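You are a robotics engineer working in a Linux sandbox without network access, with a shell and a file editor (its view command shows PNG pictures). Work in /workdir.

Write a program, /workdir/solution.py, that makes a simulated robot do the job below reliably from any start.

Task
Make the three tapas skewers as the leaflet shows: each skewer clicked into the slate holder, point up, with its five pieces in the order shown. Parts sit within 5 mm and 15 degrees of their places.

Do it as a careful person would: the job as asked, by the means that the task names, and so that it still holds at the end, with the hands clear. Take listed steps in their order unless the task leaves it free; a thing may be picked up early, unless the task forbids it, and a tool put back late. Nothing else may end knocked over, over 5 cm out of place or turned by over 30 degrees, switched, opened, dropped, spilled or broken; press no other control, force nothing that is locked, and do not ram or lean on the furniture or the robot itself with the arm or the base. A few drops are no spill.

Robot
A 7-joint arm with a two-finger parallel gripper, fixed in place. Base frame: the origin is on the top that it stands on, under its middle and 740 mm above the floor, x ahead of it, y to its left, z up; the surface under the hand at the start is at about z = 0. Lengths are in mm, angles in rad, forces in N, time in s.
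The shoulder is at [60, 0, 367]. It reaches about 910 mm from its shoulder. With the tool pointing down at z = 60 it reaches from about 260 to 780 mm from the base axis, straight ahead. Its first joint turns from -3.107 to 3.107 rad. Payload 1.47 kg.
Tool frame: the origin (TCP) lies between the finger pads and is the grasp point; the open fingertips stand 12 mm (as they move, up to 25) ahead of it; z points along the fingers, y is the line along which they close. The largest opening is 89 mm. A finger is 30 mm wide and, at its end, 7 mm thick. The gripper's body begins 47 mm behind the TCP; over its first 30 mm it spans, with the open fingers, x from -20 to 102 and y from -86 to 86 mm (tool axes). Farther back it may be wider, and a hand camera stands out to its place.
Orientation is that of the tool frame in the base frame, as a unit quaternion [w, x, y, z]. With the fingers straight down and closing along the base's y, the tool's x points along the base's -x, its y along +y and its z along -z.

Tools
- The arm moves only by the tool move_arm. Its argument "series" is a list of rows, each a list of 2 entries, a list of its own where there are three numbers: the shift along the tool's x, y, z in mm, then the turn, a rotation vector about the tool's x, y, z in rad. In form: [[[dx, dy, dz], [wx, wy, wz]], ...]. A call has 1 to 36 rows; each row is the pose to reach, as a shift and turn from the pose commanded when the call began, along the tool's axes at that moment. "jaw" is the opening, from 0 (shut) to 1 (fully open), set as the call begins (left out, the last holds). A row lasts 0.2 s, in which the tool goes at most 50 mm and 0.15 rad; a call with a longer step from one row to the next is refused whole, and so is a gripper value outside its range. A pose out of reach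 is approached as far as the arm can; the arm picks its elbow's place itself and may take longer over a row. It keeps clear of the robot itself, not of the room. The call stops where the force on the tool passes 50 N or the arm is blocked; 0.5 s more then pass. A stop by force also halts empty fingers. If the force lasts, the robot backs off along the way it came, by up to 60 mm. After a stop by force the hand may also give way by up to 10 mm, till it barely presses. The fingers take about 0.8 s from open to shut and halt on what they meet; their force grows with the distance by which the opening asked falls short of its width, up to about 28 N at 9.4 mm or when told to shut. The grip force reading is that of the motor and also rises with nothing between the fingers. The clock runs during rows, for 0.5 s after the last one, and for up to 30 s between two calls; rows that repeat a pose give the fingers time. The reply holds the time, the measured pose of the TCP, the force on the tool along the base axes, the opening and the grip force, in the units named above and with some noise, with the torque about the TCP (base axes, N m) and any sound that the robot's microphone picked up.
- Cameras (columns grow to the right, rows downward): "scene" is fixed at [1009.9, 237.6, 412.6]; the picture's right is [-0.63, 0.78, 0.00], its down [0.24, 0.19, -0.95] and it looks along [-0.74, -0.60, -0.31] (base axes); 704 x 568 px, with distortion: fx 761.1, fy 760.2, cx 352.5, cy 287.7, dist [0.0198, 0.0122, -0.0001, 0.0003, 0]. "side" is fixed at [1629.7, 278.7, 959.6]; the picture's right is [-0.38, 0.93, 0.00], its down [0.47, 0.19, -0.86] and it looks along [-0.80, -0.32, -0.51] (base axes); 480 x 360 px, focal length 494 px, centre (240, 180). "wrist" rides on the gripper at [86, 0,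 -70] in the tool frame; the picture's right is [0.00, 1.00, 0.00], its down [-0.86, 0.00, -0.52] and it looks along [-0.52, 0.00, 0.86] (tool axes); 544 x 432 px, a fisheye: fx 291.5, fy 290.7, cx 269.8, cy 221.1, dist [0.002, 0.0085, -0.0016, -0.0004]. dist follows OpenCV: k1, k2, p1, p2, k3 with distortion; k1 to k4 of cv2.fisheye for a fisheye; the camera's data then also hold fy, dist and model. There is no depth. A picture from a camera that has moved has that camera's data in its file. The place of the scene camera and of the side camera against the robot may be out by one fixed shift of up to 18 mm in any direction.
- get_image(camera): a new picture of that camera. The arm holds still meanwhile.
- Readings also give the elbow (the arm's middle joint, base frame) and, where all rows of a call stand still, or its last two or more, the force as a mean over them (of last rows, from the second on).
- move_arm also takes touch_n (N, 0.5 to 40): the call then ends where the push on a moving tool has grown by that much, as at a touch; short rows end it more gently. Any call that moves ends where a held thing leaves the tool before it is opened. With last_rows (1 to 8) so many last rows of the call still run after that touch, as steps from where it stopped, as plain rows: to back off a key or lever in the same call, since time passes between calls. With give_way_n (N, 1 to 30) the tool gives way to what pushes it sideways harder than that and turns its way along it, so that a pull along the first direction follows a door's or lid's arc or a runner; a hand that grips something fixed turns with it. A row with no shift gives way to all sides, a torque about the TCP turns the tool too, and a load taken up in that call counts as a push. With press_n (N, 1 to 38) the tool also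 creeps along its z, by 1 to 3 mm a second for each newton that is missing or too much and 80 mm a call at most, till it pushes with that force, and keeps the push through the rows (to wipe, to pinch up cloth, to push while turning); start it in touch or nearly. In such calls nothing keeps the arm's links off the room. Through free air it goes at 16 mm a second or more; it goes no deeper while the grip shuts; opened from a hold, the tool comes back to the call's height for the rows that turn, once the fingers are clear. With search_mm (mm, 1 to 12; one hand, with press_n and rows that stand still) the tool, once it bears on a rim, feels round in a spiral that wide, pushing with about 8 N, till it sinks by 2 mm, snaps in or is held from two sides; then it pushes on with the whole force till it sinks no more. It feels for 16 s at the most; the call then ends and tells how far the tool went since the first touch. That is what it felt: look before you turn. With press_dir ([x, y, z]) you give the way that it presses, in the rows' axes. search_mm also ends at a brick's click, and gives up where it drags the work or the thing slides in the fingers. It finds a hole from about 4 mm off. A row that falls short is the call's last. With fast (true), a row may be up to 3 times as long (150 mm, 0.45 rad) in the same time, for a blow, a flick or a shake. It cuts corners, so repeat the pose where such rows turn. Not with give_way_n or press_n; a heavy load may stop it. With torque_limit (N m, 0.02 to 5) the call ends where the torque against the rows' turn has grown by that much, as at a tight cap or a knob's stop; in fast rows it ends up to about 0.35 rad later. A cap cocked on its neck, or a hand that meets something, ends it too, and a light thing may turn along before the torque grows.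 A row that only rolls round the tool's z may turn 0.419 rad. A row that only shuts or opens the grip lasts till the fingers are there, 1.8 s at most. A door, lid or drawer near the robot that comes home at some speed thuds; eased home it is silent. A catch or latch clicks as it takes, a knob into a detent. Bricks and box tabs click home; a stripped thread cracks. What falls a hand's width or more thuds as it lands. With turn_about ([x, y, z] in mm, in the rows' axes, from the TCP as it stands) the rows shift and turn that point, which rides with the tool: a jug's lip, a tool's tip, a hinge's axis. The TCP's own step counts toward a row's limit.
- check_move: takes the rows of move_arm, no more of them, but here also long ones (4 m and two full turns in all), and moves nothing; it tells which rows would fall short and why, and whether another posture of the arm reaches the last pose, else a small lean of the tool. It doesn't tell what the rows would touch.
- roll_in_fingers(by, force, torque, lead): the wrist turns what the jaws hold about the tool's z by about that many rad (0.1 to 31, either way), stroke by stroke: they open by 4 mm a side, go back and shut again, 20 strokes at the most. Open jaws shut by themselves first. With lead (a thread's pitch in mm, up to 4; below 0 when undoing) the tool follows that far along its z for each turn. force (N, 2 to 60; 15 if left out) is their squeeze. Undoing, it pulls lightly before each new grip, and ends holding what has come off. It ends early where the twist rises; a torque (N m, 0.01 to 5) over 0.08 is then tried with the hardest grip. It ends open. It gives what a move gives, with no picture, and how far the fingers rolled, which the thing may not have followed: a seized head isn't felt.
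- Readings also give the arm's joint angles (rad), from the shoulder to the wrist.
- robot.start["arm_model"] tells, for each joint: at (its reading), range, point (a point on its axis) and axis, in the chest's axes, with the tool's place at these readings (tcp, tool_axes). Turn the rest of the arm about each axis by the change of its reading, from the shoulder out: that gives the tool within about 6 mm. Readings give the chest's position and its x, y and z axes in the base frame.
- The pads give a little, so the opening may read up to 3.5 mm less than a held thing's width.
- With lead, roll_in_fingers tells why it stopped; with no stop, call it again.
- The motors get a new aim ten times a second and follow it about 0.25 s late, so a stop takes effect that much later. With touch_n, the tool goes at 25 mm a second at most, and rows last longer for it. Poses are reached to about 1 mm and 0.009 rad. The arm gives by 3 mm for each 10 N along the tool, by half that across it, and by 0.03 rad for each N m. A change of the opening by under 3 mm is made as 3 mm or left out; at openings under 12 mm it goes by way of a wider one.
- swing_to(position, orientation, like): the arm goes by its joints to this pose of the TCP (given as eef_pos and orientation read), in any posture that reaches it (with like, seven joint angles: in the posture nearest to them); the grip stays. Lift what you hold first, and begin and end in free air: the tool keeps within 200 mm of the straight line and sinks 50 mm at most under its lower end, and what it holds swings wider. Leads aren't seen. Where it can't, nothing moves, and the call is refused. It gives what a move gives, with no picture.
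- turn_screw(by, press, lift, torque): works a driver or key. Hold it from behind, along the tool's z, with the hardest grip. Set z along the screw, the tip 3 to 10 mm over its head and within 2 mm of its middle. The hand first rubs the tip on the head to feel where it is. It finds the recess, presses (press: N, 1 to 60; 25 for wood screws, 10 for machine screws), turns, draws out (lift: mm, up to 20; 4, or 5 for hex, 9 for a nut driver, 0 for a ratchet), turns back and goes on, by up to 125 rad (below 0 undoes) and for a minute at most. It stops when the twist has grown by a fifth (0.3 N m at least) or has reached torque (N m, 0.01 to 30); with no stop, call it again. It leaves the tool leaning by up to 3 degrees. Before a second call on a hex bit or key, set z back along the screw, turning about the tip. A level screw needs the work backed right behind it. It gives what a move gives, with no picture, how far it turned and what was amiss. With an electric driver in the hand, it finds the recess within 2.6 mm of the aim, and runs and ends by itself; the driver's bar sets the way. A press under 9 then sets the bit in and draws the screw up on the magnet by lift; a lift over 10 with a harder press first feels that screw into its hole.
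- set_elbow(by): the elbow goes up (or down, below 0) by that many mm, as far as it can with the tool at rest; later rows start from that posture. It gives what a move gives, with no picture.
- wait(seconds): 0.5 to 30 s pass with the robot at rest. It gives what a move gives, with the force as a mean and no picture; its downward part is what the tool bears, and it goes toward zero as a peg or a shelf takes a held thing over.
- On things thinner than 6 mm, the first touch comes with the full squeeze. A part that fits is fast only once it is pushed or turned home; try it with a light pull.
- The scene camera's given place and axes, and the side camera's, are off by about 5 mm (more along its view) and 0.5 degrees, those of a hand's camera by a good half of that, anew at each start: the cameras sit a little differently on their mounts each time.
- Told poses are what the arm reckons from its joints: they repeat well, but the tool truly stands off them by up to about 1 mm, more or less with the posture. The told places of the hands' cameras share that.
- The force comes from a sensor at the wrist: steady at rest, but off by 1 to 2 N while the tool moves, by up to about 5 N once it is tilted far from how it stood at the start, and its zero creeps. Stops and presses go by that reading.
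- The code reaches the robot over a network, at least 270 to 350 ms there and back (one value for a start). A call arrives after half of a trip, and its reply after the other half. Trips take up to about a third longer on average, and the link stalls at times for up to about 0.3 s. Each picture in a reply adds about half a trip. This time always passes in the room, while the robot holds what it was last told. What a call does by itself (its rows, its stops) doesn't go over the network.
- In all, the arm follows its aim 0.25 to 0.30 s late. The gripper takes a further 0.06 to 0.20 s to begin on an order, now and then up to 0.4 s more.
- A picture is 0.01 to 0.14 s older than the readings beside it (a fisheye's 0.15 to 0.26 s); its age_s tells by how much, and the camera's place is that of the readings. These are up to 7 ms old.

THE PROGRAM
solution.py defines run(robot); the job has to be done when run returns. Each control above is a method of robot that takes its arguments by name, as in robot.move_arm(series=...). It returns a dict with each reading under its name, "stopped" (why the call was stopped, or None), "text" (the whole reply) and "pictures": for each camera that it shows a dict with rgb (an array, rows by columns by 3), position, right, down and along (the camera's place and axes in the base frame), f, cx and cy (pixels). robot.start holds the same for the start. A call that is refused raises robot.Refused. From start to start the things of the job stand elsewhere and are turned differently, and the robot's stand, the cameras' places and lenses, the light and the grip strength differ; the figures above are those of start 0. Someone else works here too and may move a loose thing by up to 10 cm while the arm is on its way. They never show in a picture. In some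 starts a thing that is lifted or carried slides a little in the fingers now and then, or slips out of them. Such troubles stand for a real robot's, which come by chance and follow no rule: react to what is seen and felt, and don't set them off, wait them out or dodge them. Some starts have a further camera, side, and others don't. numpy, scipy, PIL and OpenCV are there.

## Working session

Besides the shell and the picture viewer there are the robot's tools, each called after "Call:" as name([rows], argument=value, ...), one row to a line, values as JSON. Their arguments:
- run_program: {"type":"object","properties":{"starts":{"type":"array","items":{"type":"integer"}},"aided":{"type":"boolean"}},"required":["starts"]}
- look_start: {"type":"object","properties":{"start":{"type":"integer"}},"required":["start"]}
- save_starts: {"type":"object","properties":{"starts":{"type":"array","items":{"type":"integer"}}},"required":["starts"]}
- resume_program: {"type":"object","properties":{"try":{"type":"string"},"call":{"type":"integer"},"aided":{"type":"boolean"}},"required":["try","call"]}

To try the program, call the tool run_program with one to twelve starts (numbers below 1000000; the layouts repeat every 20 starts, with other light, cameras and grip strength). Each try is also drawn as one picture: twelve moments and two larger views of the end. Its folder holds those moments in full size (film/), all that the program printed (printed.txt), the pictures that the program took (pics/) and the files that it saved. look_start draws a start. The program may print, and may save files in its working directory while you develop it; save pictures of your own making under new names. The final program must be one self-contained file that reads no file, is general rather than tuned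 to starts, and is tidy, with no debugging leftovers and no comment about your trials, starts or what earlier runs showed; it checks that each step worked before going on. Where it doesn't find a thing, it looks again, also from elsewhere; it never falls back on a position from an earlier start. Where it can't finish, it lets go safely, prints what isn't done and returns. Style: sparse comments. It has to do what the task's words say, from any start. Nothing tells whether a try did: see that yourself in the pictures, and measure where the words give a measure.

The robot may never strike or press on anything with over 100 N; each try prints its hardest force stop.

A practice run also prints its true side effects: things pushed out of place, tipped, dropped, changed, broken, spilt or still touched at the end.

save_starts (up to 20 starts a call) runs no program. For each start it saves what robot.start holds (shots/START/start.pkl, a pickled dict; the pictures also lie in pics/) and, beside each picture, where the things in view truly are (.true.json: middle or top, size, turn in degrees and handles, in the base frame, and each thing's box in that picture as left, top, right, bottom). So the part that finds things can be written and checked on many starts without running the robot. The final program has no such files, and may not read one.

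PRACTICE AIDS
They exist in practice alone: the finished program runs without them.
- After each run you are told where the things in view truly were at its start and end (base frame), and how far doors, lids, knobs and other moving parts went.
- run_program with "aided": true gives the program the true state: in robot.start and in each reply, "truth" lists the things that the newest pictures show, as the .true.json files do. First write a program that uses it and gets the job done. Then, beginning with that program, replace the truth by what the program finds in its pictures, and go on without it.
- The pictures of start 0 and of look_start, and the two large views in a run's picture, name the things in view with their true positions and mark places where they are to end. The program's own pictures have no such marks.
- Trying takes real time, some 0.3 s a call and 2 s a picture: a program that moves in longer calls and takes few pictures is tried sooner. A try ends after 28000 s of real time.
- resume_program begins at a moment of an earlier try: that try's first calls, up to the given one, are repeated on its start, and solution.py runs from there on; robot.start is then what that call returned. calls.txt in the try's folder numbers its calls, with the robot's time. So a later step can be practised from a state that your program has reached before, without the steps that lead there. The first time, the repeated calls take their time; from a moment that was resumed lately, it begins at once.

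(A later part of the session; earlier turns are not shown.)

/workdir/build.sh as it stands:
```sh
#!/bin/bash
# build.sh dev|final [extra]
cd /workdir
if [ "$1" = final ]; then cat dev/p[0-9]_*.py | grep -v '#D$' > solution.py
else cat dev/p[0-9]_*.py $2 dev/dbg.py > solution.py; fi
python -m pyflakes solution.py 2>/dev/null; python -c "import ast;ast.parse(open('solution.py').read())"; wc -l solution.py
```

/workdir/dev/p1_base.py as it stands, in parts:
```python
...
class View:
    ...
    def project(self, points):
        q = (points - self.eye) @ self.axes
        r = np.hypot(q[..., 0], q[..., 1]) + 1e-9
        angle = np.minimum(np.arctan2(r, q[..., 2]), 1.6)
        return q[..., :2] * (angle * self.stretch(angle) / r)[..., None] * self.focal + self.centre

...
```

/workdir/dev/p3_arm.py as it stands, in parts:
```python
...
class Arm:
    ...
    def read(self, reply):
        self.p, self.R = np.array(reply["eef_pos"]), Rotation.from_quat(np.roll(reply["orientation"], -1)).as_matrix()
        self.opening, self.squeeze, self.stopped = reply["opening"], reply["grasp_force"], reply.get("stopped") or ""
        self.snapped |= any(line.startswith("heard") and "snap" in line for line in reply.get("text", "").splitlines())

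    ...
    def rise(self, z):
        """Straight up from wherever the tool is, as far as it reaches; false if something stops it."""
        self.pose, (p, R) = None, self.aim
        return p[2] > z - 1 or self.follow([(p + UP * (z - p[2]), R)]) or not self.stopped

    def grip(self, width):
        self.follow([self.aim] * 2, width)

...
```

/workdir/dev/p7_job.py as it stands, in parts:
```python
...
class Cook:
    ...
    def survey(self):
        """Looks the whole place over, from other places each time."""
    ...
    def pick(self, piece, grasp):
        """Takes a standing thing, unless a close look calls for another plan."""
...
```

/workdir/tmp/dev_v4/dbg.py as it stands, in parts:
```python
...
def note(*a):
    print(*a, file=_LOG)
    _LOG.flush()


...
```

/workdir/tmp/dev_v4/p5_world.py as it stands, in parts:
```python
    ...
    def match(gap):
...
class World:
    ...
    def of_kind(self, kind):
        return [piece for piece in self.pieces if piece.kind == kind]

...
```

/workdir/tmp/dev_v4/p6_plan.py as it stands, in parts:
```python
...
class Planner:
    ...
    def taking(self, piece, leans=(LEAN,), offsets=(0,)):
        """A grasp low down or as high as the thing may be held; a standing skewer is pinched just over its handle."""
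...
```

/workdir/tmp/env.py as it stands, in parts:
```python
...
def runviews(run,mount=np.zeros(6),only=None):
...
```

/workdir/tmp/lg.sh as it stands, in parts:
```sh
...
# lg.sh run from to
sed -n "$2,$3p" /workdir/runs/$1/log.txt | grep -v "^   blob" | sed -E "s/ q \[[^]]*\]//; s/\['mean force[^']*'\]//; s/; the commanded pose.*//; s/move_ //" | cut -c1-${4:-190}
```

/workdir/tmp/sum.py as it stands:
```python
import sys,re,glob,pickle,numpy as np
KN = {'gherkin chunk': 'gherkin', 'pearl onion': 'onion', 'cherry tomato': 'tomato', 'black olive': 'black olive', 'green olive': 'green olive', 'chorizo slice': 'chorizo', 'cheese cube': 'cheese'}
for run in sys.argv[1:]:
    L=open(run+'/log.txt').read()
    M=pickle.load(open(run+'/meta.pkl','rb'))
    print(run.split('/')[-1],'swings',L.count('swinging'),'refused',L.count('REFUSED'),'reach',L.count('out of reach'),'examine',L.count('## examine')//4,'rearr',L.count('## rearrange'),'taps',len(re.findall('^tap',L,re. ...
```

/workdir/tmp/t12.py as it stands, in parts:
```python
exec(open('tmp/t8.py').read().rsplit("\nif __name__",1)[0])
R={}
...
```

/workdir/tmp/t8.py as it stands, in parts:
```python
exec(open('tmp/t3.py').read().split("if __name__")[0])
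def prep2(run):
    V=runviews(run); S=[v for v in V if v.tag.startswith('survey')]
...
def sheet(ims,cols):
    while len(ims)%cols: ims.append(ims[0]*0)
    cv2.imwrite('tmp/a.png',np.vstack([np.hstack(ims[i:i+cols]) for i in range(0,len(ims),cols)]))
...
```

```bash
cd /workdir && python tmp/sum.py runs/029_*; for r in 029_start31 029_start34 029_start36; do echo == $r; awk '/^## between chorizo/{f=1} f{print} /^## check|^## survey|^## search/{f=0}' runs/$r/log.txt | grep -v " pic \|^drift\|^##" | sed -E "s/ q \[[^]]*\]//; s/\['mean force[^']*'\]//; s/; the commanded pose.*//; s/move_ //; s/ F \[[^]]*\]//" | cut -c1-130; done
```

```text
029_start31 swings 2 refused 1 reach 0 examine 0 rearr 0 taps 3 surveys 3 minmerit -0.3 maxF 24.0 ['the chorizo has slipped', 'stopped in row 4: the held thing left the tool']
029_start33 swings 0 refused 0 reach 0 examine 0 rearr 0 taps 3 surveys 1 minmerit 7.7 maxF 24.0 []
029_start34 swings 0 refused 0 reach 0 examine 0 rearr 0 taps 3 surveys 2 minmerit 5.8 maxF 23.0 ['the chorizo has slipped']
029_start35 swings 0 refused 0 reach 0 examine 0 rearr 0 taps 4 surveys 1 minmerit 4.1 maxF 25.0 []
029_start36 swings 0 refused 0 reach 0 examine 0 rearr 0 taps 3 surveys 3 minmerit 8.2 maxF 23.0 ["the holder's dots are not seen well enough", 'the chorizo has slipped', 'the chorizo has slipped']
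029_start37 swings 2 refused 0 reach 0 examine 0 rearr 0 taps 3 surveys 3 minmerit 1.3 maxF 14.0 ['stopped in row 12: the held thing left the tool', 'the gherkin is gone from its place']
== 029_start31
seen [  27.8 -244.8   10.6] [0.71, 0.7, 0.47, 1.32]
98 2 {'jaw': 0.31} t 195.1 p [23.2, -245.5, 36.8] o 28.0 0.4  
99 2 {'jaw': 0.31} t 196.3 p [23.2, -245.5, 36.8] o 28.0 0.8  
100 2 {'jaw': 0.43} t 197.7 p [23.2, -245.5, 36.8] o 38.0 0.0  
101 2 {'jaw': 0.3} t 199.8 p [23.1, -245.6, 36.9] o 27.5 0.3  
102 2 {'jaw': 0.3} t 201.1 p [23.1, -245.5, 36.9] o 27.5 0.9  
103 2 {'jaw': 0.43} t 202.5 p [23.1, -245.5, 36.8] o 38.5 0.0  
in hand [-0.2  0.5  0. ] [0.67, 0.7, 0.48, 1.61]
105 17  t 207.2 p [226.7, -285.4, 229.8] o 38.5 0.1  
in hand [11.   0.3  0. ] [-0.52, 0.05, 0.51, 6.3]
MISHAP the chorizo has slipped
107 3  t 209.1 p [226.5, -285.8, 355.1] o 38.5 0.0  
108 2 {'jaw': 1.0} t 210.9 p [226.6, -285.8, 354.7] o 88.8 0.2  
109 swing 0  t 212.6 p [273.6, -362.2, 357.0] o 88.8 0.0  
seen [  27.  -243.8   10.5] [0.66, 0.69, 0.43, 1.52]
129 2 {'jaw': 0.31} t 257.7 p [23.3, -245.8, 35.8] o 28.5 0.8  
130 2 {'jaw': 0.31} t 258.9 p [23.3, -245.8, 35.8] o 28.5 0.9  
131 17  t 263.2 p [225.5, -285.7, 231.1] o 28.5 0.7  
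in hand [ 0.3 -0.1  0. ] [0.57, 0.66, 0.6, 2.45]
133 2  t 264.9 p [224.7, -284.2, 225.5] o 28.5 1.2  
134 29 {'touch_n': 2.5} t 271.5 p [225.5, -285.5, 87.7] o 28.5 0.5  
down [-0.1 -0.6  2. ]
135 2 {'jaw': 0.47} t 273.1 p [225.5, -285.4, 87.7] o 42.0 0.1  
136 5  t 274.9 p [224.5, -285.5, 218.8] o 42.0 0.0  
seen [ -39.7 -245.2   10.5] [0.67, 0.7, 0.46, 1.62]
143 2 {'jaw': 0.31} t 287.1 p [-45.3, -245.3, 35.3] o 28.5 1.9  
144 2 {'jaw': 0.31} t 288.4 p [-45.3, -245.3, 35.3] o 28.5 1.9  
145 19  t 293.0 p [155.5, -286.6, 230.3] o 28.5 1.6  
in hand [-0.7  0.2  0. ] [0.55, 0.69, 0.52, 2.7]
147 2  t 294.7 p [155.5, -285.4, 225.3] o 28.5 1.3  
148 29 {'touch_n': 2.5} t 301.0 p [155.7, -285.4, 87.5] o 28.5 1.3 stopped in row 29: the held thing left the tool
down [-0.1 -0.1  2.4]
149 2 {'jaw': 0.47} t 302.6 p [155.6, -285.3, 87.5] o 42.0 0.2  
150 5  t 304.5 p [155.4, -285.0, 218.7] o 42.0 0.1  
== 029_start34
seen [  76.8 -245.1   10.7] [0.71, 0.69, 0.42, 1.1]
100 2 {'jaw': 0.32} t 203.0 p [73.2, -247.6, 36.8] o 28.5 1.0  
101 2 {'jaw': 0.32} t 204.3 p [73.2, -247.6, 36.8] o 28.5 0.9  
102 16  t 208.4 p [275.5, -286.2, 229.9] o 28.1 0.1  
in hand [11.1 -0.4  0. ] [-0.49, 0.09, 0.49, 6.29]
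MISHAP the chorizo has slipped
104 3  t 210.5 p [275.3, -285.8, 355.3] o 28.1 0.1  
105 2 {'jaw': 1.0} t 212.6 p [275.3, -285.8, 354.8] o 88.8 0.0  
106 swing 0  t 214.2 p [315.1, -334.1, 357.0] o 88.8 0.1  
seen [  78.2 -245.3   10.9] [0.69, 0.7, 0.44, 1.32]
126 2 {'jaw': 0.31} t 259.1 p [74.2, -248.2, 37.1] o 28.1 1.6  
127 2 {'jaw': 0.31} t 260.4 p [74.2, -248.2, 37.1] o 28.5 0.9  
128 15  t 264.3 p [274.9, -285.4, 230.4] o 28.5 0.9  
in hand [ 0.4 -0.2  0. ] [0.55, 0.66, 0.65, 2.76]
130 2  t 266.1 p [274.9, -285.3, 227.3] o 28.5 1.6  
131 29 {'touch_n': 2.5} t 272.7 p [274.6, -285.6, 88.7] o 28.1 2.0  
down [-0.2 -0.2  1.8]
132 2 {'jaw': 0.47} t 274.4 p [274.7, -285.8, 88.8] o 42.2 0.2  
133 5  t 276.3 p [275.0, -285.2, 219.3] o 42.2 0.2  
seen [   9.1 -244.3   10.9] [0.65, 0.68, 0.41, 1.52]
140 2 {'jaw': 0.31} t 287.7 p [4.8, -246.9, 36.5] o 28.9 1.3  
141 2 {'jaw': 0.31} t 289.0 p [4.8, -246.9, 36.5] o 28.9 1.1  
142 18  t 293.5 p [204.8, -284.5, 230.9] o 28.9 1.3  
in hand [ 0.6 -0.3  0. ] [0.54, 0.63, 0.61, 2.53]
144 2  t 295.2 p [205.4, -285.5, 226.9] o 28.9 1.2  
145 29 {'touch_n': 2.5} t 301.9 p [205.1, -286.4, 88.3] o 28.9 0.8  
down [ 0.4 -0.6  1.9]
146 2 {'jaw': 0.47} t 303.6 p [205.1, -286.4, 88.4] o 41.4 0.0  
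147 5  t 305.4 p [204.9, -285.8, 218.7] o 41.4 0.1  
== 029_start36
seen [  26.7 -295.3   10.6] [0.71, 0.71, 0.38, 1.16]
118 2 {'jaw': 0.32} t 239.1 p [22.7, -298.1, 35.7] o 28.0 0.2 stopped in row 2: the held thing left the tool
119 2 {'jaw': 0.32} t 240.5 p [22.7, -298.1, 35.7] o 28.5 1.3  
120 16  t 244.7 p [224.5, -335.8, 230.8] o 28.5 1.2  
in hand [0.9 0.5 0. ] [0.56, 0.64, 0.55, 2.32]
122 2  t 246.6 p [223.9, -336.0, 226.0] o 28.5 1.2  
123 29 {'touch_n': 2.5} t 253.4 p [223.9, -336.6, 88.4] o 28.5 1.2  
down [-1.4 -0.3  2.2]
124 2 {'jaw': 0.47} t 255.1 p [223.9, -336.5, 88.5] o 41.5 0.0  
125 5  t 257.1 p [223.5, -335.7, 219.2] o 41.5 0.1  
seen [ -41.5 -295.    10.6] [0.72, 0.71, 0.42, 1.12]
132 2 {'jaw': 0.31} t 270.1 p [-45.4, -296.7, 35.8] o 28.0 0.0 stopped in row 2: the held thing left the tool
133 2 {'jaw': 0.31} t 271.5 p [-45.4, -296.6, 35.7] o 28.5 0.1  
134 2 {'jaw': 0.43} t 273.0 p [-45.4, -296.6, 35.7] o 38.5 0.2  
135 2 {'jaw': 0.3} t 275.1 p [-45.5, -296.8, 35.9] o 27.2 0.0 stopped in row 2: the held thing left the tool
136 2 {'jaw': 0.3} t 276.5 p [-45.6, -296.8, 36.0] o 27.2 0.4  
137 2 {'jaw': 0.43} t 278.4 p [-45.5, -296.8, 35.9] o 38.5 0.1  
in hand [0.2 0.  0. ] [0.53, 0.53, 0.48, 1.38]
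139 17  t 283.6 p [155.2, -335.7, 230.9] o 38.5 0.1  
in hand [12.   1.5  0. ] [-0.53, 0.05, 0.46, 6.19]
MISHAP the chorizo has slipped
141 3  t 285.9 p [154.6, -336.0, 355.5] o 38.5 0.0  
142 2 {'jaw': 1.0} t 287.8 p [154.7, -336.2, 355.2] o 88.8 0.0  
143 swing 0  t 289.7 p [247.3, -376.4, 357.2] o 88.8 0.0  
seen [ -41.9 -295.4   10.7] [0.53, 0.53, 0.48, 1.41]
163 2 {'jaw': 0.31} t 337.5 p [-46.1, -297.5, 36.3] o 28.0 0.2  
164 2 {'jaw': 0.31} t 338.8 p [-46.1, -297.5, 36.3] o 28.0 0.1  
165 2 {'jaw': 0.43} t 340.6 p [-46.1, -297.4, 36.3] o 38.0 0.1  
166 2 {'jaw': 0.3} t 342.1 p [-46.1, -297.4, 36.3] o 27.2 0.4  
167 2 {'jaw': 0.3} t 343.4 p [-46.1, -297.4, 36.3] o 27.2 0.4  
168 2 {'jaw': 0.43} t 344.9 p [-46.1, -297.4, 36.3] o 38.5 0.0  
in hand [0. 0. 0.] [0.49, 0.54, 0.47, 1.74]
170 18  t 350.3 p [154.5, -336.0, 231.2] o 38.5 0.1  
in hand [11.5  0.7  0. ] [-0.54, 0.05, 0.46, 6.2]
MISHAP the chorizo has slipped
172 3  t 352.4 p [154.6, -335.7, 355.7] o 38.5 0.0  
173 2 {'jaw': 1.0} t 354.4 p [154.4, -335.8, 355.2] o 88.8 0.1  
seen [ -41.7 -296.1   10.9] [0.57, 0.54, 0.5, 1.17]
195 2 {'jaw': 0.31} t 404.4 p [-46.2, -297.4, 36.7] o 28.0 0.1  
196 2 {'jaw': 0.31} t 405.7 p [-46.2, -297.4, 36.7] o 28.0 0.0  
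197 2 {'jaw': 0.43} t 407.2 p [-46.2, -297.3, 36.6] o 38.0 0.0  
198 2 {'jaw': 0.3} t 408.9 p [-46.2, -297.3, 36.6] o 27.2 1.5  
199 2 {'jaw': 0.3} t 410.2 p [-46.2, -297.3, 36.6] o 27.2 0.2  
in hand [ 0.3 -0.6  0. ] [0.63, 0.68, 0.41, 1.62]
201 17  t 415.3 p [155.4, -335.8, 230.2] o 27.2 1.3  
in hand [0.7 0.2 0. ] [0.6, 0.69, 0.45, 2.13]
203 2  t 417.3 p [154.0, -335.6, 226.6] o 27.2 0.5  
204 29 {'touch_n': 2.5} t 424.1 p [155.0, -335.7, 88.0] o 27.2 1.1  
down [-0.1  0.2  1.5]
205 2 {'jaw': 0.47} t 425.8 p [155.0, -335.6, 88.1] o 42.0 0.1  
206 5  t 427.9 p [154.2, -336.2, 219.1] o 42.0 0.0  
```

```bash
cd /workdir && cat > tmp/t13.py <<'E'
exec(open('tmp/t8.py').read().rsplit("\nif __name__",1)[0])
V=runviews(sys.argv[1]); ims=[]
for v in V:
    if v.tag in('between chorizo','look chorizo') :
        t=min([t for t in v.truth if 'chorizo' in t['name']],key=lambda t:np.linalg.norm(t['centre']-v.p))
        print(v.i,v.tag,t['centre'],t['tilt'],t.get('size'),v.opening)
        c=v.project(np.array(t['centre'],float)).astype(int); r=60
        im=cv2.copyMakeBorder(np.clip(v.rgb[:,:,::-1]*1.5,0,255).astype(np.uint8),r,r,r,r,0)[c[1]:c[1]+2*r,c[0]:c[0]+2*r]
        im=cv2.resize(im,None,fx=2.6,fy=2.6,interpolation=cv2.INTER_CUBIC); cv2.putText(im,str(v.i),(5,20),0,0.7,(0,255,255),2); ims.append(im)
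sheet(ims,4)
E
python tmp/t13.py 029_start36; ls dev; cat tmp/grips.py | head -30
```

```text
29 look chorizo [27.0, -295.0, 10.0] 0 [31.0, 31.0, 12.0] 46.5
30 between chorizo [27.0, -295.0, 10.0] 0 [31.0, 31.0, 12.0] 46.5
33 look chorizo [-41.0, -295.0, 10.0] 0 [31.0, 31.0, 12.0] 45.5
34 between chorizo [-41.0, -295.0, 10.0] 0 [31.0, 31.0, 12.0] 45.5
35 between chorizo [-41.0, -295.0, 10.0] 0 [31.0, 31.0, 12.0] 38.5
44 look chorizo [-41.0, -295.0, 10.0] 0 [31.0, 31.0, 12.0] 46.0
45 between chorizo [-41.0, -295.0, 10.0] 0 [31.0, 31.0, 12.0] 46.0
46 between chorizo [-41.0, -296.0, 10.0] 0 [31.0, 31.0, 12.0] 38.5
56 look chorizo [-41.0, -296.0, 10.0] 0 [31.0, 31.0, 12.0] 45.5
57 between chorizo [-41.0, -296.0, 10.0] 0 [31.0, 31.0, 12.0] 46.0
58 between chorizo [-41.0, -295.0, 10.0] 0 [31.0, 31.0, 12.0] 27.2
dbg.py
e1.py
e10.py
e11.py
e12.py
e13.py
e2.py
e3.py
e4.py
e5.py
e6.py
e7.py
e8.py
e9.py
kin.py
lib0.py
lib1.py
p1_base.py
p2_holder.py
p3_arm.py
p4_pieces.py
p5_world.py
p6_plan.py
p7_job.py
import re,sys,glob,collections
R=collections.defaultdict(list)
for run in sys.argv[1:]:
    L=open(f'runs/{run}/log.txt').read().split('\n'); i=0
    while i<len(L):
        if L[i].startswith('## between'):
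            kind=L[i][11:]; seq=[]; j=i+1
            while j<len(L) and not L[j].startswith('## between') and not L[j].startswith('## check') and not L[j].startswith('## look'):
                m=re.match(r"\d+ move_ (\d+) (\{.*?\})? ?t .* o ([\d.]+) ([\d.]+) q \[[^]]*\] (.*)",L[j])
                if m:
                    o,f=float(m[3]),float(m[4]); 
                    if 'jaw' in (m[2] or ''):
                        if f>0.15 or o<float({'tomato':27,'chorizo':31,'onion':25,'gherkin':25,'cheese':21,'green olive':23,'black olive':21}[kind]): seq.append(f"{o}/{f}{'!' if 'left' in m[5] else ''}")
                    elif int(m[1])>3: seq.append(f"[{o}/{f}{'!' if 'left' in m[5] else ''}]")
                j+=1
            R[kind].append((run[-2:],seq[:-1]))
        i+=1
for k,v in R.items():
    print(k)
    for r,s in v: print('  ',r,' '.join(s))
```

View /workdir/tmp/a.png

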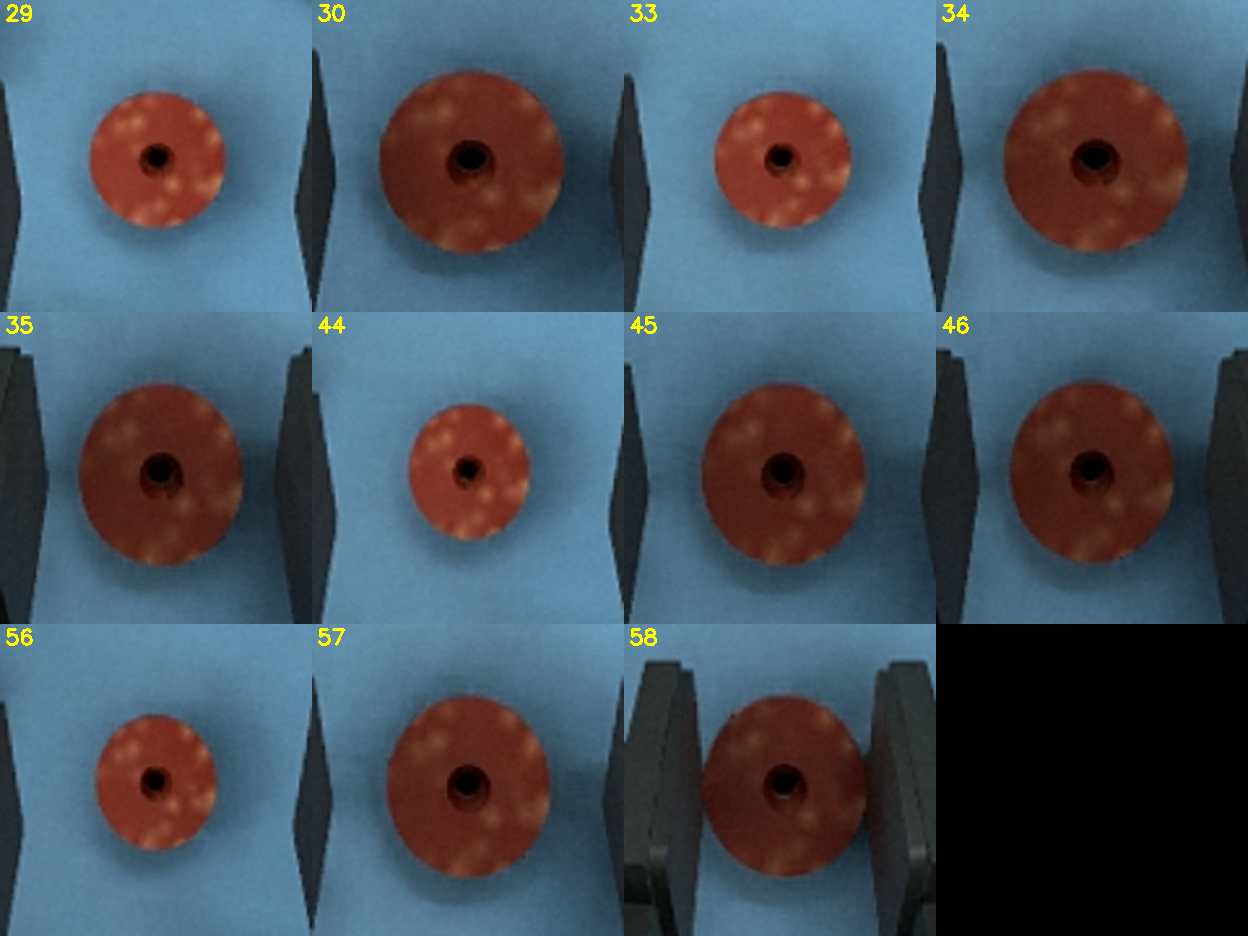

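```bash
cd /workdir && cat dev/e13.py; echo -----; cat dev/e11.py | head -50; ls runs | tr '\n' ' '; for r in runs/026_start1 runs/026_start8; do grep -E "^(PINCH|RES|R )" $r/log.txt | head -5; done; tail -5 runs/026_start1/printed.txt
```

```text
def run(robot):
    cook = Cook(robot)
    arm, world = cook.arm, cook.world
    cook.survey()

    def pinch(piece, lean):
        out = []
        for i in range(36):
            arm.grip(40)
            arm.follow([arm.aim] * 3, 30 - 3.4)
            out.append("%.1f/%.1f%s" % (arm.opening, arm.squeeze, "!" if arm.stopped else ""))
        note("EXP", piece.kind, piece.centre.round(), " ".join(out))
        arm.grip(44)
    cook.pinch = pinch
    for piece in world.of_kind("chorizo"):
        try:
            cook.pick(piece, cook.planner.taking(piece))
        except Trouble as t:
            note("T", t)
    arm.rise(300)
-----


def run(robot):
    cook = Cook(robot)
    arm, world = cook.arm, cook.world
    cook.survey()

    def pinch(piece):
        w = 2 * piece.shape.radius
        bites = (1.6, 2.0, 2.3) if piece.kind == "chorizo" else (2.4, 3.2, 4.0, 5.0)
        base, cloud = arm.pose, world.obstacles(but=piece.centre)
        turns = [a for a in (0, 13, 26, -13, -26) if cook.room(Pose(base.point, base.azimuth + a), w + 10, cloud) > 3]
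        out = {b: [] for b in bites}
        for i in range(44 if piece.kind == "tomato" else 21):
            bite = bites[i % len(bites)]
            pose = Pose(base.point, base.azimuth + turns[i % len(turns)])
            arm.grip(w + 10)
            arm.go(pose)
            arm.follow([arm.aim] * 3, w - bite)
            s = "%d:%.1f/%.1f%s" % (i, arm.opening, arm.squeeze, "!" if arm.stopped else "")
            arm.go(pose.shifted(5 * UP), pose, step=2)
            out[bite].append(s + (">%.1f/%.1f" % (arm.opening, arm.squeeze) if abs(float(s.split("/")[1].strip("!")) - arm.squeeze) > 0.6 + 0.25 * arm.squeeze or arm.squeeze < 0.3 or arm.stopped else "") + ("!" if arm.stopped else ""))
            if arm.stopped:
                arm.go(pose)
        for b in bites:
            note("EXP", piece.kind, piece.centre.round()[0], b, " ".join(out[b]))
        arm.grip(w + 14)
    cook.pinch = pinch
    for piece in [p for p in world.pieces if p.kind in ("tomato", "chorizo")]:
        try:
            grasp = cook.plan(piece, [LEAN])
            if grasp:
                cook.pick(piece, grasp)
        except Trouble as t:
            note("T", t)
    arm.rise(300)
002_start0 003_start0 004_start0 004_start10 005_start0 006_start0 007_start3 007_start9 008_start0 009_start7 010_start0 010_start5 010_start9 011_start9 012_start9 013_start9 014_start9 015_start9 016_start9 017_start0 018_start0 019_start0 019_start5 020_start3 020_start9 021_start1 021_start2 021_start4 021_start5 021_start6 021_start8 022_start1 022_start5 022_start8 023_start1 023_start5 023_start6 024_start5 024_start6 025_start3 025_start9 026_start1 026_start8 027_start4 027_start9 028_start11 028_start12 029_start31 029_start33 029_start34 029_start35 029_start36 029_start37 
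```

```bash
cd /workdir && grep -h "^EXP" runs/026_start*/log.txt | cut -c1-420; echo; grep -h "^EXP chorizo" runs/022_start*/log.txt | cut -c1-260; echo; grep -l "^EXP" runs/*/log.txt | tr '\n' ' '
```

```text
EXP chorizo [  77. -246.   10.] 26.5/1.6 26.9/1.7 26.5/2.0 26.9/1.6 26.5/2.0 26.9/1.5 26.0/1.6 26.5/2.4 26.9/1.4 28.1/0.9! 27.1/2.4! 28.8/1.8! 27.1/0.8! 26.9/1.0! 27.1/0.7! 27.1/2.4! 27.1/0.5 26.9/2.0 27.1/1.4 26.9/1.5 27.1/1.0 26.9/1.3 27.1/1.5 26.9/0.9 26.9/0.1! 26.9/1.5 27.1/0.6 26.9/1.2 27.6/1.4 26.9/1.4 26.5/1.6 27.1/0.7 26.9/1.3 27.6/2.5 26.9/0.9 27.1/0.8
EXP chorizo [   9. -246.   10.] 27.6/2.9 27.6/2.6 27.6/2.5 27.6/2.7 27.6/1.9 27.6/2.9 27.6/2.6 27.6/2.3 27.1/2.7 27.1/2.9 27.1/2.8 27.1/2.8 27.1/2.5 27.1/3.1 27.1/2.3 28.1/0.1! 27.1/0.1 26.5/0.3 26.9/0.3 26.9/1.1 27.1/0.8 26.5/0.6 26.9/1.0 27.1/1.0 27.1/0.3 27.1/0.1 27.1/0.0 27.1/0.1 27.1/0.0 27.1/0.1 27.1/0.2 27.1/0.0 27.1/0.0 27.1/0.1 27.1/0.1 27.1/0.1
EXP chorizo [  77. -246.   11.] 27.3/1.3 27.3/2.0 26.7/1.3 25.2/19.7 26.7/1.5 27.3/1.1 26.7/1.5 27.3/1.4 27.5/1.1 26.7/1.4 27.3/1.7 26.7/1.0 27.3/0.6 26.7/1.0 27.3/1.0 27.5/0.9 26.7/0.4 27.3/1.0 26.7/1.2 27.3/1.5 26.7/1.7 27.3/1.3 27.5/0.6 26.7/1.0 27.3/1.2 26.7/1.2 26.7/0.6 26.4/1.4 27.3/1.0 27.3/0.4 26.7/1.0 27.3/1.0 26.7/1.4 27.3/0.0 26.7/1.9 27.3/1.0
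EXP chorizo [   9. -245.   11.] 27.3/2.3 27.3/2.6 27.3/2.4 28.4/4.6! 27.3/2.0 27.3/2.8 27.3/2.2 27.3/2.4 29.9/4.9! 27.3/1.8 27.3/1.9 27.3/2.4 29.6/7.1! 27.3/2.0 27.3/1.8 28.1/4.3! 27.3/2.1 27.3/1.2! 26.7/1.4 27.3/1.3 26.7/0.8 27.3/1.1 26.7/0.7 27.3/0.8 26.7/1.3 27.3/1.6 26.7/1.6 27.3/1.3 27.3/1.8! 26.1/1.8 26.7/0.8! 27.3/0.9 26.7/0.0! 26.7/0.0 26.7/0.2 26.7/0.1

EXP chorizo [  77. -245.   11.] 4.4 28.1/0.1! 25.5/0.9! 26.0/0.0! 25.5/1.7 26.0/0.8 26.0/1.5 25.5/0.4 26.0/1.6 26.0/0.5 26.5/1.1 25.5/0.7 26.0/0.8 26.0/1.0 26.5/0.2
EXP chorizo [   9. -245.   11.] 2.8 31.5/2.0! 26.9/2.5 27.1/2.3 27.6/2.0 26.5/3.1 26.5/2.7 26.5/2.8 26.5/2.6 26.9/2.4 26.5/2.8 27.1/2.3 27.6/1.6 32.4/1.8! 27.6/1.0
EXP chorizo [  76. -245.   11.] 2.0 27.9/1.2 28.3/1.9 27.9/1.8 28.3/1.1 28.9/1.0 28.3/1.2 28.9/1.1 27.9/0.9 27.9/0.5 28.3/1.3 27.9/1.1 28.3/1.1 28.9/1.5 27.9/0.6
EXP chorizo [   9. -246.   11.] 3.6 27.2/2.2 27.2/2.4 27.2/2.7 29.3/1.4! 26.8/0.0! 26.8/0.7 26.4/0.1! 27.2/0.8 26.8/1.5 26.8/1.2 26.4/0.9 26.8/0.6 27.2/1.5 26.4/1.4
EXP chorizo [  77. -246.   10.] 4.4 26.4/2.1 26.4/1.5 26.1/1.9 26.4/1.5 26.1/2.1 26.4/1.7 26.1/1.5 31.9/2.2! 26.1/1.5 26.1/1.9 25.2/4.5 26.1/2.4 26.4/1.9 26.1/1.3
EXP chorizo [   8. -246.   10.] 2.8 28.1/1.9 27.5/2.2 28.1/1.7 27.5/2.0 28.1/1.7 27.5/2.1 29.6/6.7! 27.5/1.9 28.1/2.2 27.5/1.7 28.1/2.1 27.5/2.2 28.1/1.0 27.5/1.5

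runs/022_start1/log.txt runs/022_start5/log.txt runs/022_start8/log.txt runs/023_start1/log.txt runs/023_start5/log.txt runs/023_start6/log.txt runs/026_start1/log.txt runs/026_start8/log.txt 
```

```bash
cd /workdir && grep -h "^EXP chorizo" runs/023_start*/log.txt | cut -c1-160; echo; sed -n 8,30p dev/e10.py; echo ----; sed -n 8,30p dev/e9.py; python tmp/grips.py 029_start31 029_start33 029_start34 029_start35 029_start36 029_start37 028_start11 028_start12 027_start4 027_start9 024_start5 024_start6 | awk '/^chorizo/{f=1;next} /^[a-z]/{f=0} f' | cut -c1-110
```

```text
EXP chorizo 9.0 1.6 0:28.1/2.4 3:26.9/1.9 6:28.3/1.4 9:28.3/1.0 12:28.8/0.7 15:28.8/0.9 18:28.8/0.3
EXP chorizo 9.0 2.0 1:28.1/1.3 4:28.3/0.9 7:28.3/0.1>28.3/0.2 10:28.1/1.9 13:28.1/1.3 16:28.1/0.6 19:28.1/1.2
EXP chorizo 9.0 2.3 2:27.6/0.8! 5:28.1/1.8 8:28.1/1.0 11:27.1/2.0 14:28.1/0.1!>28.3/0.0 17:28.3/1.2 20:27.1/1.8
EXP chorizo 77.0 1.6 0:28.3/0.5 3:28.8/1.1 6:28.1/1.6 9:28.1/1.8 12:28.3/1.2 15:28.3/0.1!>28.3/0.0 18:28.3/0.9>28.1/0.2
EXP chorizo 77.0 2.0 1:28.1/2.1 4:28.1/2.4 7:28.3/1.6 10:28.3/1.7>28.3/0.3 13:28.8/0.7 16:27.6/0.0!>28.1/1.0 19:28.1/0.1>28.1/0.1
EXP chorizo 77.0 2.3 2:27.6/1.8 5:26.9/1.1 8:28.1/1.1 11:28.1/1.5 14:27.6/1.9 17:28.1/0.5 20:27.6/1.3
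EXP chorizo 77.0 1.6 0:28.3/1.2 3:28.9/1.1>28.9/0.4 6:28.3/1.0 9:28.9/1.2 12:28.9/0.7 15:28.3/0.1>28.3/0.0 18:28.3/1.3
EXP chorizo 77.0 2.0 1:27.6/1.8 4:27.9/1.4 7:28.3/0.7! 10:27.9/0.0>27.9/0.0 13:28.3/1.4 16:27.6/0.0>27.6/0.1 19:28.9/1.0
EXP chorizo 77.0 2.3 2:27.2/1.7 5:27.9/0.1!>27.9/0.1 8:27.6/1.0 11:27.2/0.0!>27.6/1.0 14:27.6/1.1 17:27.9/1.4 20:27.9/0.5
EXP chorizo 9.0 1.6 0:28.3/0.7 3:26.8/0.8 6:26.8/1.8 9:28.3/0.6 12:28.3/0.1>28.3/0.1 15:28.3/0.5 18:28.3/0.0>28.3/0.1
EXP chorizo 9.0 2.0 1:27.9/0.1! 4:28.3/0.5 7:28.3/1.3 10:28.3/0.4>28.3/0.1 13:27.9/1.1 16:28.3/0.4>28.3/0.1 19:27.9/0.1
EXP chorizo 9.0 2.3 2:26.8/1.4 5:27.6/2.1 8:27.6/0.1! 11:27.6/0.5 14:28.3/0.2 17:27.6/1.7>27.6/0.7 20:27.9/0.3
EXP chorizo 76.0 1.6 0:28.3/1.2 3:28.3/0.9 6:28.3/1.0 9:28.3/0.1! 12:29.3/1.2 15:28.9/0.0>28.9/0.1 18:28.3/0.1>28.3/0.0
EXP chorizo 76.0 2.0 1:27.6/1.9 4:27.6/1.8 7:27.6/1.1 10:28.3/1.3>27.6/0.1 13:27.9/0.0>27.9/0.1 16:28.3/0.9 19:27.6/0.5>27.6/0.1
EXP chorizo 76.0 2.3 2:27.9/1.1>27.9/0.4 5:27.9/1.6 8:27.9/1.0 11:26.8/1.5 14:27.9/0.2! 17:27.6/1.2 20:27.6/0.1>27.6/0.0
EXP chorizo 9.0 1.6 0:27.9/2.1 3:27.9/0.0!>27.9/0.1 6:29.3/0.6 9:28.9/0.4>28.9/0.1 12:28.9/0.0>28.9/0.1 15:27.9/0.0>27.9/0.1 18:27.9/0.1>27.9/0.0
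EXP chorizo 9.0 2.0 1:28.3/0.5>28.3/1.5 4:28.3/1.7 7:28.3/0.7 10:27.9/0.2>27.9/0.2 13:27.9/0.0>27.6/0.0 16:27.9/0.1>27.9/0.1 19:27.9/0.8>27.9/0.0
EXP chorizo 9.0 2.3 2:27.6/1.0 5:27.9/0.9 8:27.9/1.4 11:27.6/0.0!>27.9/0.2 14:27.9/0.3>27.9/0.0 17:27.9/0.0>27.9/0.0 20:27.9/0.0>27.9/0.1

    arm, world = cook.arm, cook.world
    cook.survey()
    off = int(arm.white[0] * 7) % 4
    count = {}

    def pinch(piece):
        w = 2 * piece.shape.radius
        k = count[piece.kind] = count.get(piece.kind, -1) + 1
        bite = ((2.0, 2.8, 3.6, 4.4) if piece.kind == "chorizo" else (1.8, 3.2, 5.5, 9.0))[(off + 2 * k + k // 2) % 4]
        same = [t for t in _TRUTH["now"] if KN.get(t["name"]) == piece.kind]
        out = []
        for i in range(14):
            arm.grip(w + (4 if i % 2 else 14))
            arm.follow([arm.aim] * 3, w - bite)
            out.append("%.1f/%.1f%s" % (arm.opening, arm.squeeze, "!" if arm.stopped else ""))
        note("EXP", piece.kind, piece.centre.round(), bite, " ".join(out))
        arm.grip(w + 14)
    cook.pinch = pinch
    for piece in [p for p in world.pieces if p.kind != "cheese"]:
        try:
            grasp = cook.plan(piece, [LEAN]) or cook.plan(piece, [12, 0])
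            if grasp:
                cook.pick(piece, grasp)
----
    arm, world = cook.arm, cook.world
    cook.survey()
    rng = np.random.default_rng(int(arm.white[0]))
    cook.take_skewer()
    cook.travel(Pose(world.holder.place(200, 40, 200), arm.unwound(world.holder.top, 90), 45))
    cook.release()
    spots = [(-330, 100), (330, 100), (-100, 110), (100, 110), (0, 90), (-190, -90), (0, 30), (200, -20), (-300, -80), (60, -90)]
    for kind, (x, y) in zip(["green olive", "black olive", "onion", "tomato", "gherkin", "cheese", "chorizo", "black olive", "onion", "tomato"], spots):
        try:
            known = [p for p in world.pieces if getattr(p, "old", 0)]
            cook.fetch(kind)
            cook.travel(Pose(world.holder.place(x, y, 165), arm.unwound(world.holder.place(x, y), 70), rng.uniform(5, 30)))
            cook.release()
        except Trouble as t:
            print(kind, t)
            cook.held = None
    robot.wait(seconds=2)
    for place in OUTLOOKS:
        tag("again", place[:2])
        cook.travel(cook.outlook(world.holder, *place), 89)
        arm.look()
    for t in list(_TRUTH["now"]):
        if t["name"] in KN and t["tilt"] > 5:
   31 28.0/0.4 28.0/0.8 27.5/0.3 27.5/0.9 [38.5/0.1] 88.8/0.2 [88.8/0.0] [88.8/0.1] [88.8/0.1] [88.8/0.2] [88.
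   31 28.5/0.8 28.5/0.9 [28.5/0.7] [28.5/0.5]
   31 28.5/1.9 28.5/1.9 [28.5/1.6] [28.5/1.3!] 42.0/0.2
   33 28.4/0.7 28.4/1.2 [28.4/0.7] [28.4/0.2]
   33 28.0/1.3 28.0/2.1 [28.0/1.3] [28.0/1.5]
   34 28.5/1.0 28.5/0.9 [28.1/0.1] [88.8/0.0] [88.8/0.0] [88.8/0.0] [88.8/0.0] [88.8/0.1] [88.8/0.1]
   34 28.1/1.6 28.5/0.9 [28.5/0.9] [28.1/2.0] 42.2/0.2
   34 28.9/1.3 28.9/1.1 [28.9/1.3] [28.9/0.8]
   35 30.4/0.0! 28.0/1.7 [28.0/1.8] [28.0/1.3]
   35 28.4/0.5 28.4/0.6 27.2/1.9 27.2/1.6 [27.2/1.9] [27.2/1.6]
   36 28.0/0.2! 28.5/1.3 [28.5/1.2] [28.5/1.2]
   36 28.0/0.0! 28.5/0.1 38.5/0.2 27.2/0.0! 27.2/0.4 [38.5/0.1] [88.8/0.1] [88.8/0.1] [88.8/0.0] [88.8/0.0] [8
   36 28.0/0.2 28.0/0.1 27.2/0.4 27.2/0.4 [38.5/0.1] [88.8/0.0] [88.8/0.1] [88.8/0.1] [88.8/0.0] [88.8/0.0] [8
   36 28.0/0.1 28.0/0.0 27.2/1.5 27.2/0.2 [27.2/1.3] [27.2/1.1]
   37 28.3/1.9 28.3/1.4 [28.0/0.0!] 88.9/0.2 [88.9/0.1] [88.9/0.1] [88.9/0.0] [88.9/0.1] [88.9/0.1] [88.9/0.0]
   37 28.0/0.5! 28.0/0.9 27.3/0.6 27.3/1.2 [27.3/0.9] [27.3/1.0]
   37 28.0/1.3! 28.0/1.2 [28.0/0.5] [28.0/0.9] [28.0/1.1]
   11 28.4/0.9 28.4/0.7 [28.4/0.9] [28.4/1.0]
   11 28.4/1.5! 28.4/1.5 [28.4/1.6] [28.4/1.6]
   12 28.4/0.6 28.4/0.7 26.4/1.3 26.4/1.6 [26.4/1.8] [26.4/1.0] 42.0/0.2
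   12 28.4/1.6! 28.4/1.9 [28.4/1.7] [28.4/1.4]
   t4 28.4/1.5 28.4/1.6 [28.4/1.5] [28.4/1.7]
   t4 28.4/2.1 28.4/1.7 [28.4/2.1] [28.4/1.6]
   t9 28.1/1.8 28.1/2.0 [28.1/2.0] [28.1/2.2]
   t9 28.4/1.1 28.4/1.2 [28.4/0.5] [28.4/0.9]
   t5 28.3/1.1 28.3/0.9 [28.3/1.5] [28.3/1.2]
   t5 27.9/1.5 27.9/1.6 [27.9/1.6] [27.9/1.3]
   t6 28.3/0.8 28.3/0.4 26.4/1.7 26.4/1.4 [26.4/1.0] [26.4/1.7]
   t6 27.6/2.3 27.6/2.5 [27.6/2.1] [27.6/1.9] 42.4/0.2
```

```bash
cd /workdir && sed -n 130,138p runs/029_start36/calls.txt | cut -c1-120; cat > solution.py <<'E'
def run(robot):
    robot.wait(seconds=0.5)
E
```

```text
130 267.2 s move_arm
131 267.5 s get_image
132 270.1 s move_arm
133 271.5 s move_arm
134 273.0 s move_arm
135 275.1 s move_arm
136 276.5 s move_arm
137 278.4 s move_arm
138 278.8 s get_image
```

Call:
resume_program(try="029_start36", call=134, aided=true)

```text
start 36: the program ran to its end; ended at 275 s after 1 calls; force stops 0; side effects: none; picture: runs/030_start36/film.png
truly, at the start (base frame, mm): slate skewer holder middle [225.0, -330.0, 16.0], turned 180.0 degrees; gherkin chunk middle [252.0, -442.0, 8.0], turned -96.0 degrees; pearl onion middle [421.0, -222.0, 14.0], turned 180.0 degrees; cherry tomato middle [21.0, -377.0, 16.0], turned -66.0 degrees; black olive middle [423.0, -285.0, 15.0], turned 180.0 degrees; green olive middle [425.0, -350.0, 17.0], turned 180.0 degrees; chorizo slice middle [27.0, -295.0, 10.0], turned 180.0 degrees; cheese cube middle [21.0, -230.0, 12.0], turned 180.0 degrees; green olive middle [495.0, -350.0, 17.0], turned -163.0 degrees; cheese cube middle [-47.0, -230.0, 12.0], turned -163.0 degrees; cherry tomato middle [-40.0, -430.0, 16.0], turned -163.0 degrees; chorizo slice middle [-41.0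, -295.0, 10.0], turned -163.0 degrees; pearl onion middle [489.0, -222.0, 14.0], turned -163.0 degrees; gherkin chunk middle [-39.0, -365.0, 12.0], turned -163.0 degrees; green olive middle [559.0, -350.0, 17.0], turned -146.0 degrees; black olive middle [497.0, -285.0, 15.0], turned -163.0 degrees
truly, at the end (base frame, mm): slate skewer holder middle [225.0, -330.0, 16.0], turned 180.0 degrees; gherkin chunk middle [252.0, -442.0, 8.0], turned -96.0 degrees; pearl onion middle [421.0, -222.0, 14.0], turned 180.0 degrees; cherry tomato middle [21.0, -377.0, 16.0], turned -66.0 degrees; black olive middle [423.0, -285.0, 15.0], turned 180.0 degrees; green olive middle [424.0, -350.0, 17.0], turned 180.0 degrees; chorizo slice middle [224.0, -331.0, 60.0], turned -115.0 degrees; cheese cube middle [21.0, -230.0, 12.0], turned 180.0 degrees; green olive middle [494.0, -350.0, 17.0], turned -163.0 degrees; cheese cube middle [-47.0, -230.0, 12.0], turned -163.0 degrees; cherry tomato middle [-40.0, -430.0, 16.0], turned -163.0 degrees; chorizo slice middle [-41.0, -295.0, 10.0], turned -164.0 degrees; pearl onion middle [489.0, -222.0, 14.0], turned -163.0 degrees; gherkin chunk middle [296.0, -331.0, 62.0], turned -119.0 degrees; green olive middle [558.0, -350.0, 17.0], turned -146.0 degrees; black olive middle [496.0, -285.0, 15.0], turned -163.0 degrees
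```

Call:
resume_program(try="029_start36", call=138, aided=true)

```text
start 36: the program ran to its end; ended at 281 s after 1 calls; force stops 0; side effects: bd chorizo1 broken; picture: runs/031_start36/film.png
truly, at the start (base frame, mm): slate skewer holder middle [225.0, -330.0, 16.0], turned 180.0 degrees; gherkin chunk middle [252.0, -442.0, 8.0], turned -96.0 degrees; pearl onion middle [421.0, -222.0, 14.0], turned 180.0 degrees; cherry tomato middle [21.0, -377.0, 16.0], turned -66.0 degrees; black olive middle [423.0, -285.0, 15.0], turned 180.0 degrees; green olive middle [425.0, -350.0, 17.0], turned 180.0 degrees; chorizo slice middle [27.0, -295.0, 10.0], turned 180.0 degrees; cheese cube middle [21.0, -230.0, 12.0], turned 180.0 degrees; green olive middle [495.0, -350.0, 17.0], turned -163.0 degrees; cheese cube middle [-47.0, -230.0, 12.0], turned -163.0 degrees; cherry tomato middle [-40.0, -430.0, 16.0], turned -163.0 degrees; chorizo slice middle [-41.0, -295.0, 10.0], turned -163.0 degrees; pearl onion middle [489.0, -222.0, 14.0], turned -163.0 degrees; gherkin chunk middle [-39.0, -365.0, 12.0], turned -163.0 degrees; green olive middle [559.0, -350.0, 17.0], turned -146.0 degrees; black olive middle [497.0, -285.0, 15.0], turned -163.0 degrees
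truly, at the end (base frame, mm): slate skewer holder middle [225.0, -330.0, 16.0], turned 180.0 degrees; gherkin chunk middle [252.0, -442.0, 8.0], turned -96.0 degrees; pearl onion middle [421.0, -222.0, 14.0], turned 180.0 degrees; cherry tomato middle [21.0, -377.0, 16.0], turned -66.0 degrees; black olive middle [423.0, -285.0, 15.0], turned 180.0 degrees; green olive middle [424.0, -350.0, 17.0], turned 180.0 degrees; chorizo slice middle [224.0, -331.0, 60.0], turned -115.0 degrees; cheese cube middle [21.0, -230.0, 12.0], turned 180.0 degrees; green olive middle [494.0, -350.0, 17.0], turned -163.0 degrees; cheese cube middle [-47.0, -230.0, 12.0], turned -163.0 degrees; cherry tomato middle [-40.0, -430.0, 16.0], turned -163.0 degrees; chorizo slice middle [-41.0, -295.0, 10.0], turned -164.0 degrees; pearl onion middle [489.0, -222.0, 14.0], turned -163.0 degrees; gherkin chunk middle [296.0, -331.0, 62.0], turned -119.0 degrees; green olive middle [558.0, -350.0, 17.0], turned -146.0 degrees; black olive middle [496.0, -285.0, 15.0], turned -163.0 degrees
```

```bash
cd /workdir && grep -h "^EXP tomato" runs/023_start[15]/log.txt | cut -c1-200 | sed -E 's/ [0-9]+:/ /g'; python - <<'E'
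import re,glob,collections
R=collections.defaultdict(list)
for run in sorted(glob.glob('runs/02[4789]_*')):
    L=open(run+'/log.txt').read().split('\n')
    for i,l in enumerate(L):
        if l.startswith('## between'):
            seq=[]
            for m in L[i+1:i+12]:
                m=re.match(r"\d+ move_ 2 \{'jaw.* o ([\d.]+) ([\d.]+) q \[[^]]*\] (.*)",m)
                if m: seq.append((float(m[1]),float(m[2]),'left' in m[3]))
                elif seq: break
            if seq: R[l[11:]].append(seq)
for k,v in R.items():
    if k!='chorizo': print(k,len(v),'second closings',[s for s in v if len(s)>2],'glitches',sum(s[0][2] for s in v),'force',sorted(s[1][1] for s in v)[:6],'opening',sorted(s[1][0] for s in v)[:5])
E
```

```text
EXP tomato 10.0 2.4 25.5/4.3 24.4/2.9 24.4/2.5 24.4/2.4 24.4/1.8 24.4/2.3 24.4/2.6 24.4/2.4 24.4/2.3 24.4/2.6 24.4/2.3
EXP tomato 10.0 3.2 23.2/0.0!>23.2/0.1 23.2/0.1>23.2/0.0 23.2/0.4>23.2/0.0 23.7/1.0>23.2/0.2 23.2/0.0>23.2/0.0 23.2/0.1>23.2/0.1 23.2/0.1>23.2/0.1 23.2/0.1>23.2/0.1 23.2/0.0>23
EXP tomato 10.0 4.0 23.9/7.4 23.9/7.4 23.9/7.3 23.9/5.7 23.9/7.3 23.9/8.1 23.9/7.8 23.9/7.2 23.9/8.3 23.9/7.9 23.9/6.6
EXP tomato 10.0 5.0 22.8/6.5 22.3/7.1 22.8/7.3 22.8/5.3 22.8/6.2 22.3/7.2 22.8/6.4 22.3/7.6 22.8/6.2 22.8/6.3 22.8/5.6
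EXP tomato 161.0 2.4 23.6/3.9 25.3/5.5 24.3/1.9 24.3/2.2! 23.6/0.1>23.6/0.0 23.6/0.1>23.6/0.1 23.9/1.0 23.9/0.5 23.9/1.5 23.6/0.2>23.6/0.1 23.9/0.1>23.9/0.0
EXP tomato 161.0 3.2 24.9/7.1 23.6/0.3! 24.3/4.9 23.6/3.1!>23.6/1.9 23.6/3.3 23.2/1.5 23.2/0.2>23.2/0.1 23.9/2.5 23.6/1.0 23.6/2.6 23.6/1.1
EXP tomato 161.0 4.0 24.9/9.3 23.9/5.8 22.8/1.9 23.6/5.4 23.2/3.9 23.2/5.2 23.2/2.6 22.0/1.0 23.6/4.9 23.2/2.8!>22.8/1.3! 22.4/0.0!>22.4/0.0
EXP tomato 161.0 5.0 24.3/10.8 23.9/10.9 23.6/9.2 22.0/2.0 23.2/8.1 22.8/6.8 23.2/7.0 22.8/6.1 22.4/1.0! 22.4/6.3 21.7/0.1>21.7/0.1
EXP tomato 10.0 2.4 24.3/1.9 25.3/5.4 25.3/5.8 24.3/1.3 24.9/5.9 25.3/5.4 23.9/0.2>23.9/0.1 23.6/0.0>23.6/0.0 23.9/0.1>23.9/0.0 23.2/0.0>23.2/0.0 23.6/0.0>23.6/0.0
EXP tomato 10.0 3.2 24.9/5.9 25.3/7.1 23.9/2.4 24.9/6.8 25.3/7.5 32.9/0.1!>23.2/0.0 23.2/0.1! 23.6/1.7 23.2/0.0>23.2/0.0 23.2/0.0>23.2/0.0 22.8/0.6
EXP tomato 10.0 4.0 24.9/10.9 23.6/4.0 24.3/8.8 24.9/11.3 23.6/4.6 23.2/5.6 23.2/4.4 22.4/0.1>22.4/0.0 22.8/2.3! 31.5/0.0!>22.8/1.7 22.0/0.1>22.0/0.0
EXP tomato 10.0 5.0 23.2/7.4 24.3/11.4 24.9/12.6 23.2/8.6 24.3/11.3 23.6/9.6 21.7/1.7 22.4/6.3 22.8/6.3 21.7/0.1>21.7/0.0 22.0/3.4
gherkin 26 second closings [] glitches 0 force [4.8, 5.3, 5.4, 5.5, 5.6, 5.7] opening [21.9, 22.0, 22.0, 22.0, 22.0]
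onion 27 second closings [] glitches 0 force [4.4, 5.0, 5.1, 5.3, 5.6, 5.6] opening [21.8, 21.9, 22.0, 22.0, 22.0]
cheese 25 second closings [] glitches 0 force [3.8, 3.9, 4.2, 4.3, 4.3, 4.4] opening [19.9, 19.9, 19.9, 19.9, 19.9]
tomato 31 second closings [] glitches 0 force [4.8, 5.3, 5.4, 5.4, 5.7, 5.8] opening [23.1, 23.1, 23.1, 23.1, 23.2]
green olive 37 second closings [] glitches 0 force [3.9, 4.3, 4.5, 4.6, 4.8, 4.9] opening [19.9, 19.9, 19.9, 20.0, 20.0]Traceback (most recent call last):
  File "<stdin>", line 14, in <module>
  File "<stdin>", line 14, in <genexpr>
IndexError: list index out of range
```

```bash
cd /workdir && cat > dev/e14.py <<'E'


def run(robot):
    cook = Cook(robot)
    arm, world = cook.arm, cook.world
    for _ in range(3):
        try:
            cook.survey()
            break
        except Trouble as t:
            note("T", t)

    def pinch(piece, lean):
        out, target = {"long": [], "short": [], "mid": []}, 28.0
        for i in range(45):
            way = list(out)[i % 3]
            arm.grip(target + 18)
            if way != "long":
                arm.grip(target + (3.3 if way == "short" else 6))
            arm.grip(target)
            hit = arm.stopped
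            arm.grip(target)
            out[way].append("%.1f%s" % (arm.squeeze, "!" if hit or arm.stopped else ""))
            if arm.squeeze < 0.6:
                target -= 0.6
        for way in out:
            note("EXP", way, round(target, 1), " ".join(out[way]))
        arm.grip(44)
    cook.pinch = pinch
    for piece in world.of_kind("chorizo"):
        try:
            cook.pick(piece, cook.planner.taking(piece))
        except Trouble as t:
            note("T", t)
    arm.rise(300)
E
./build.sh dev dev/e14.py
```

```text
1505 solution.py
```

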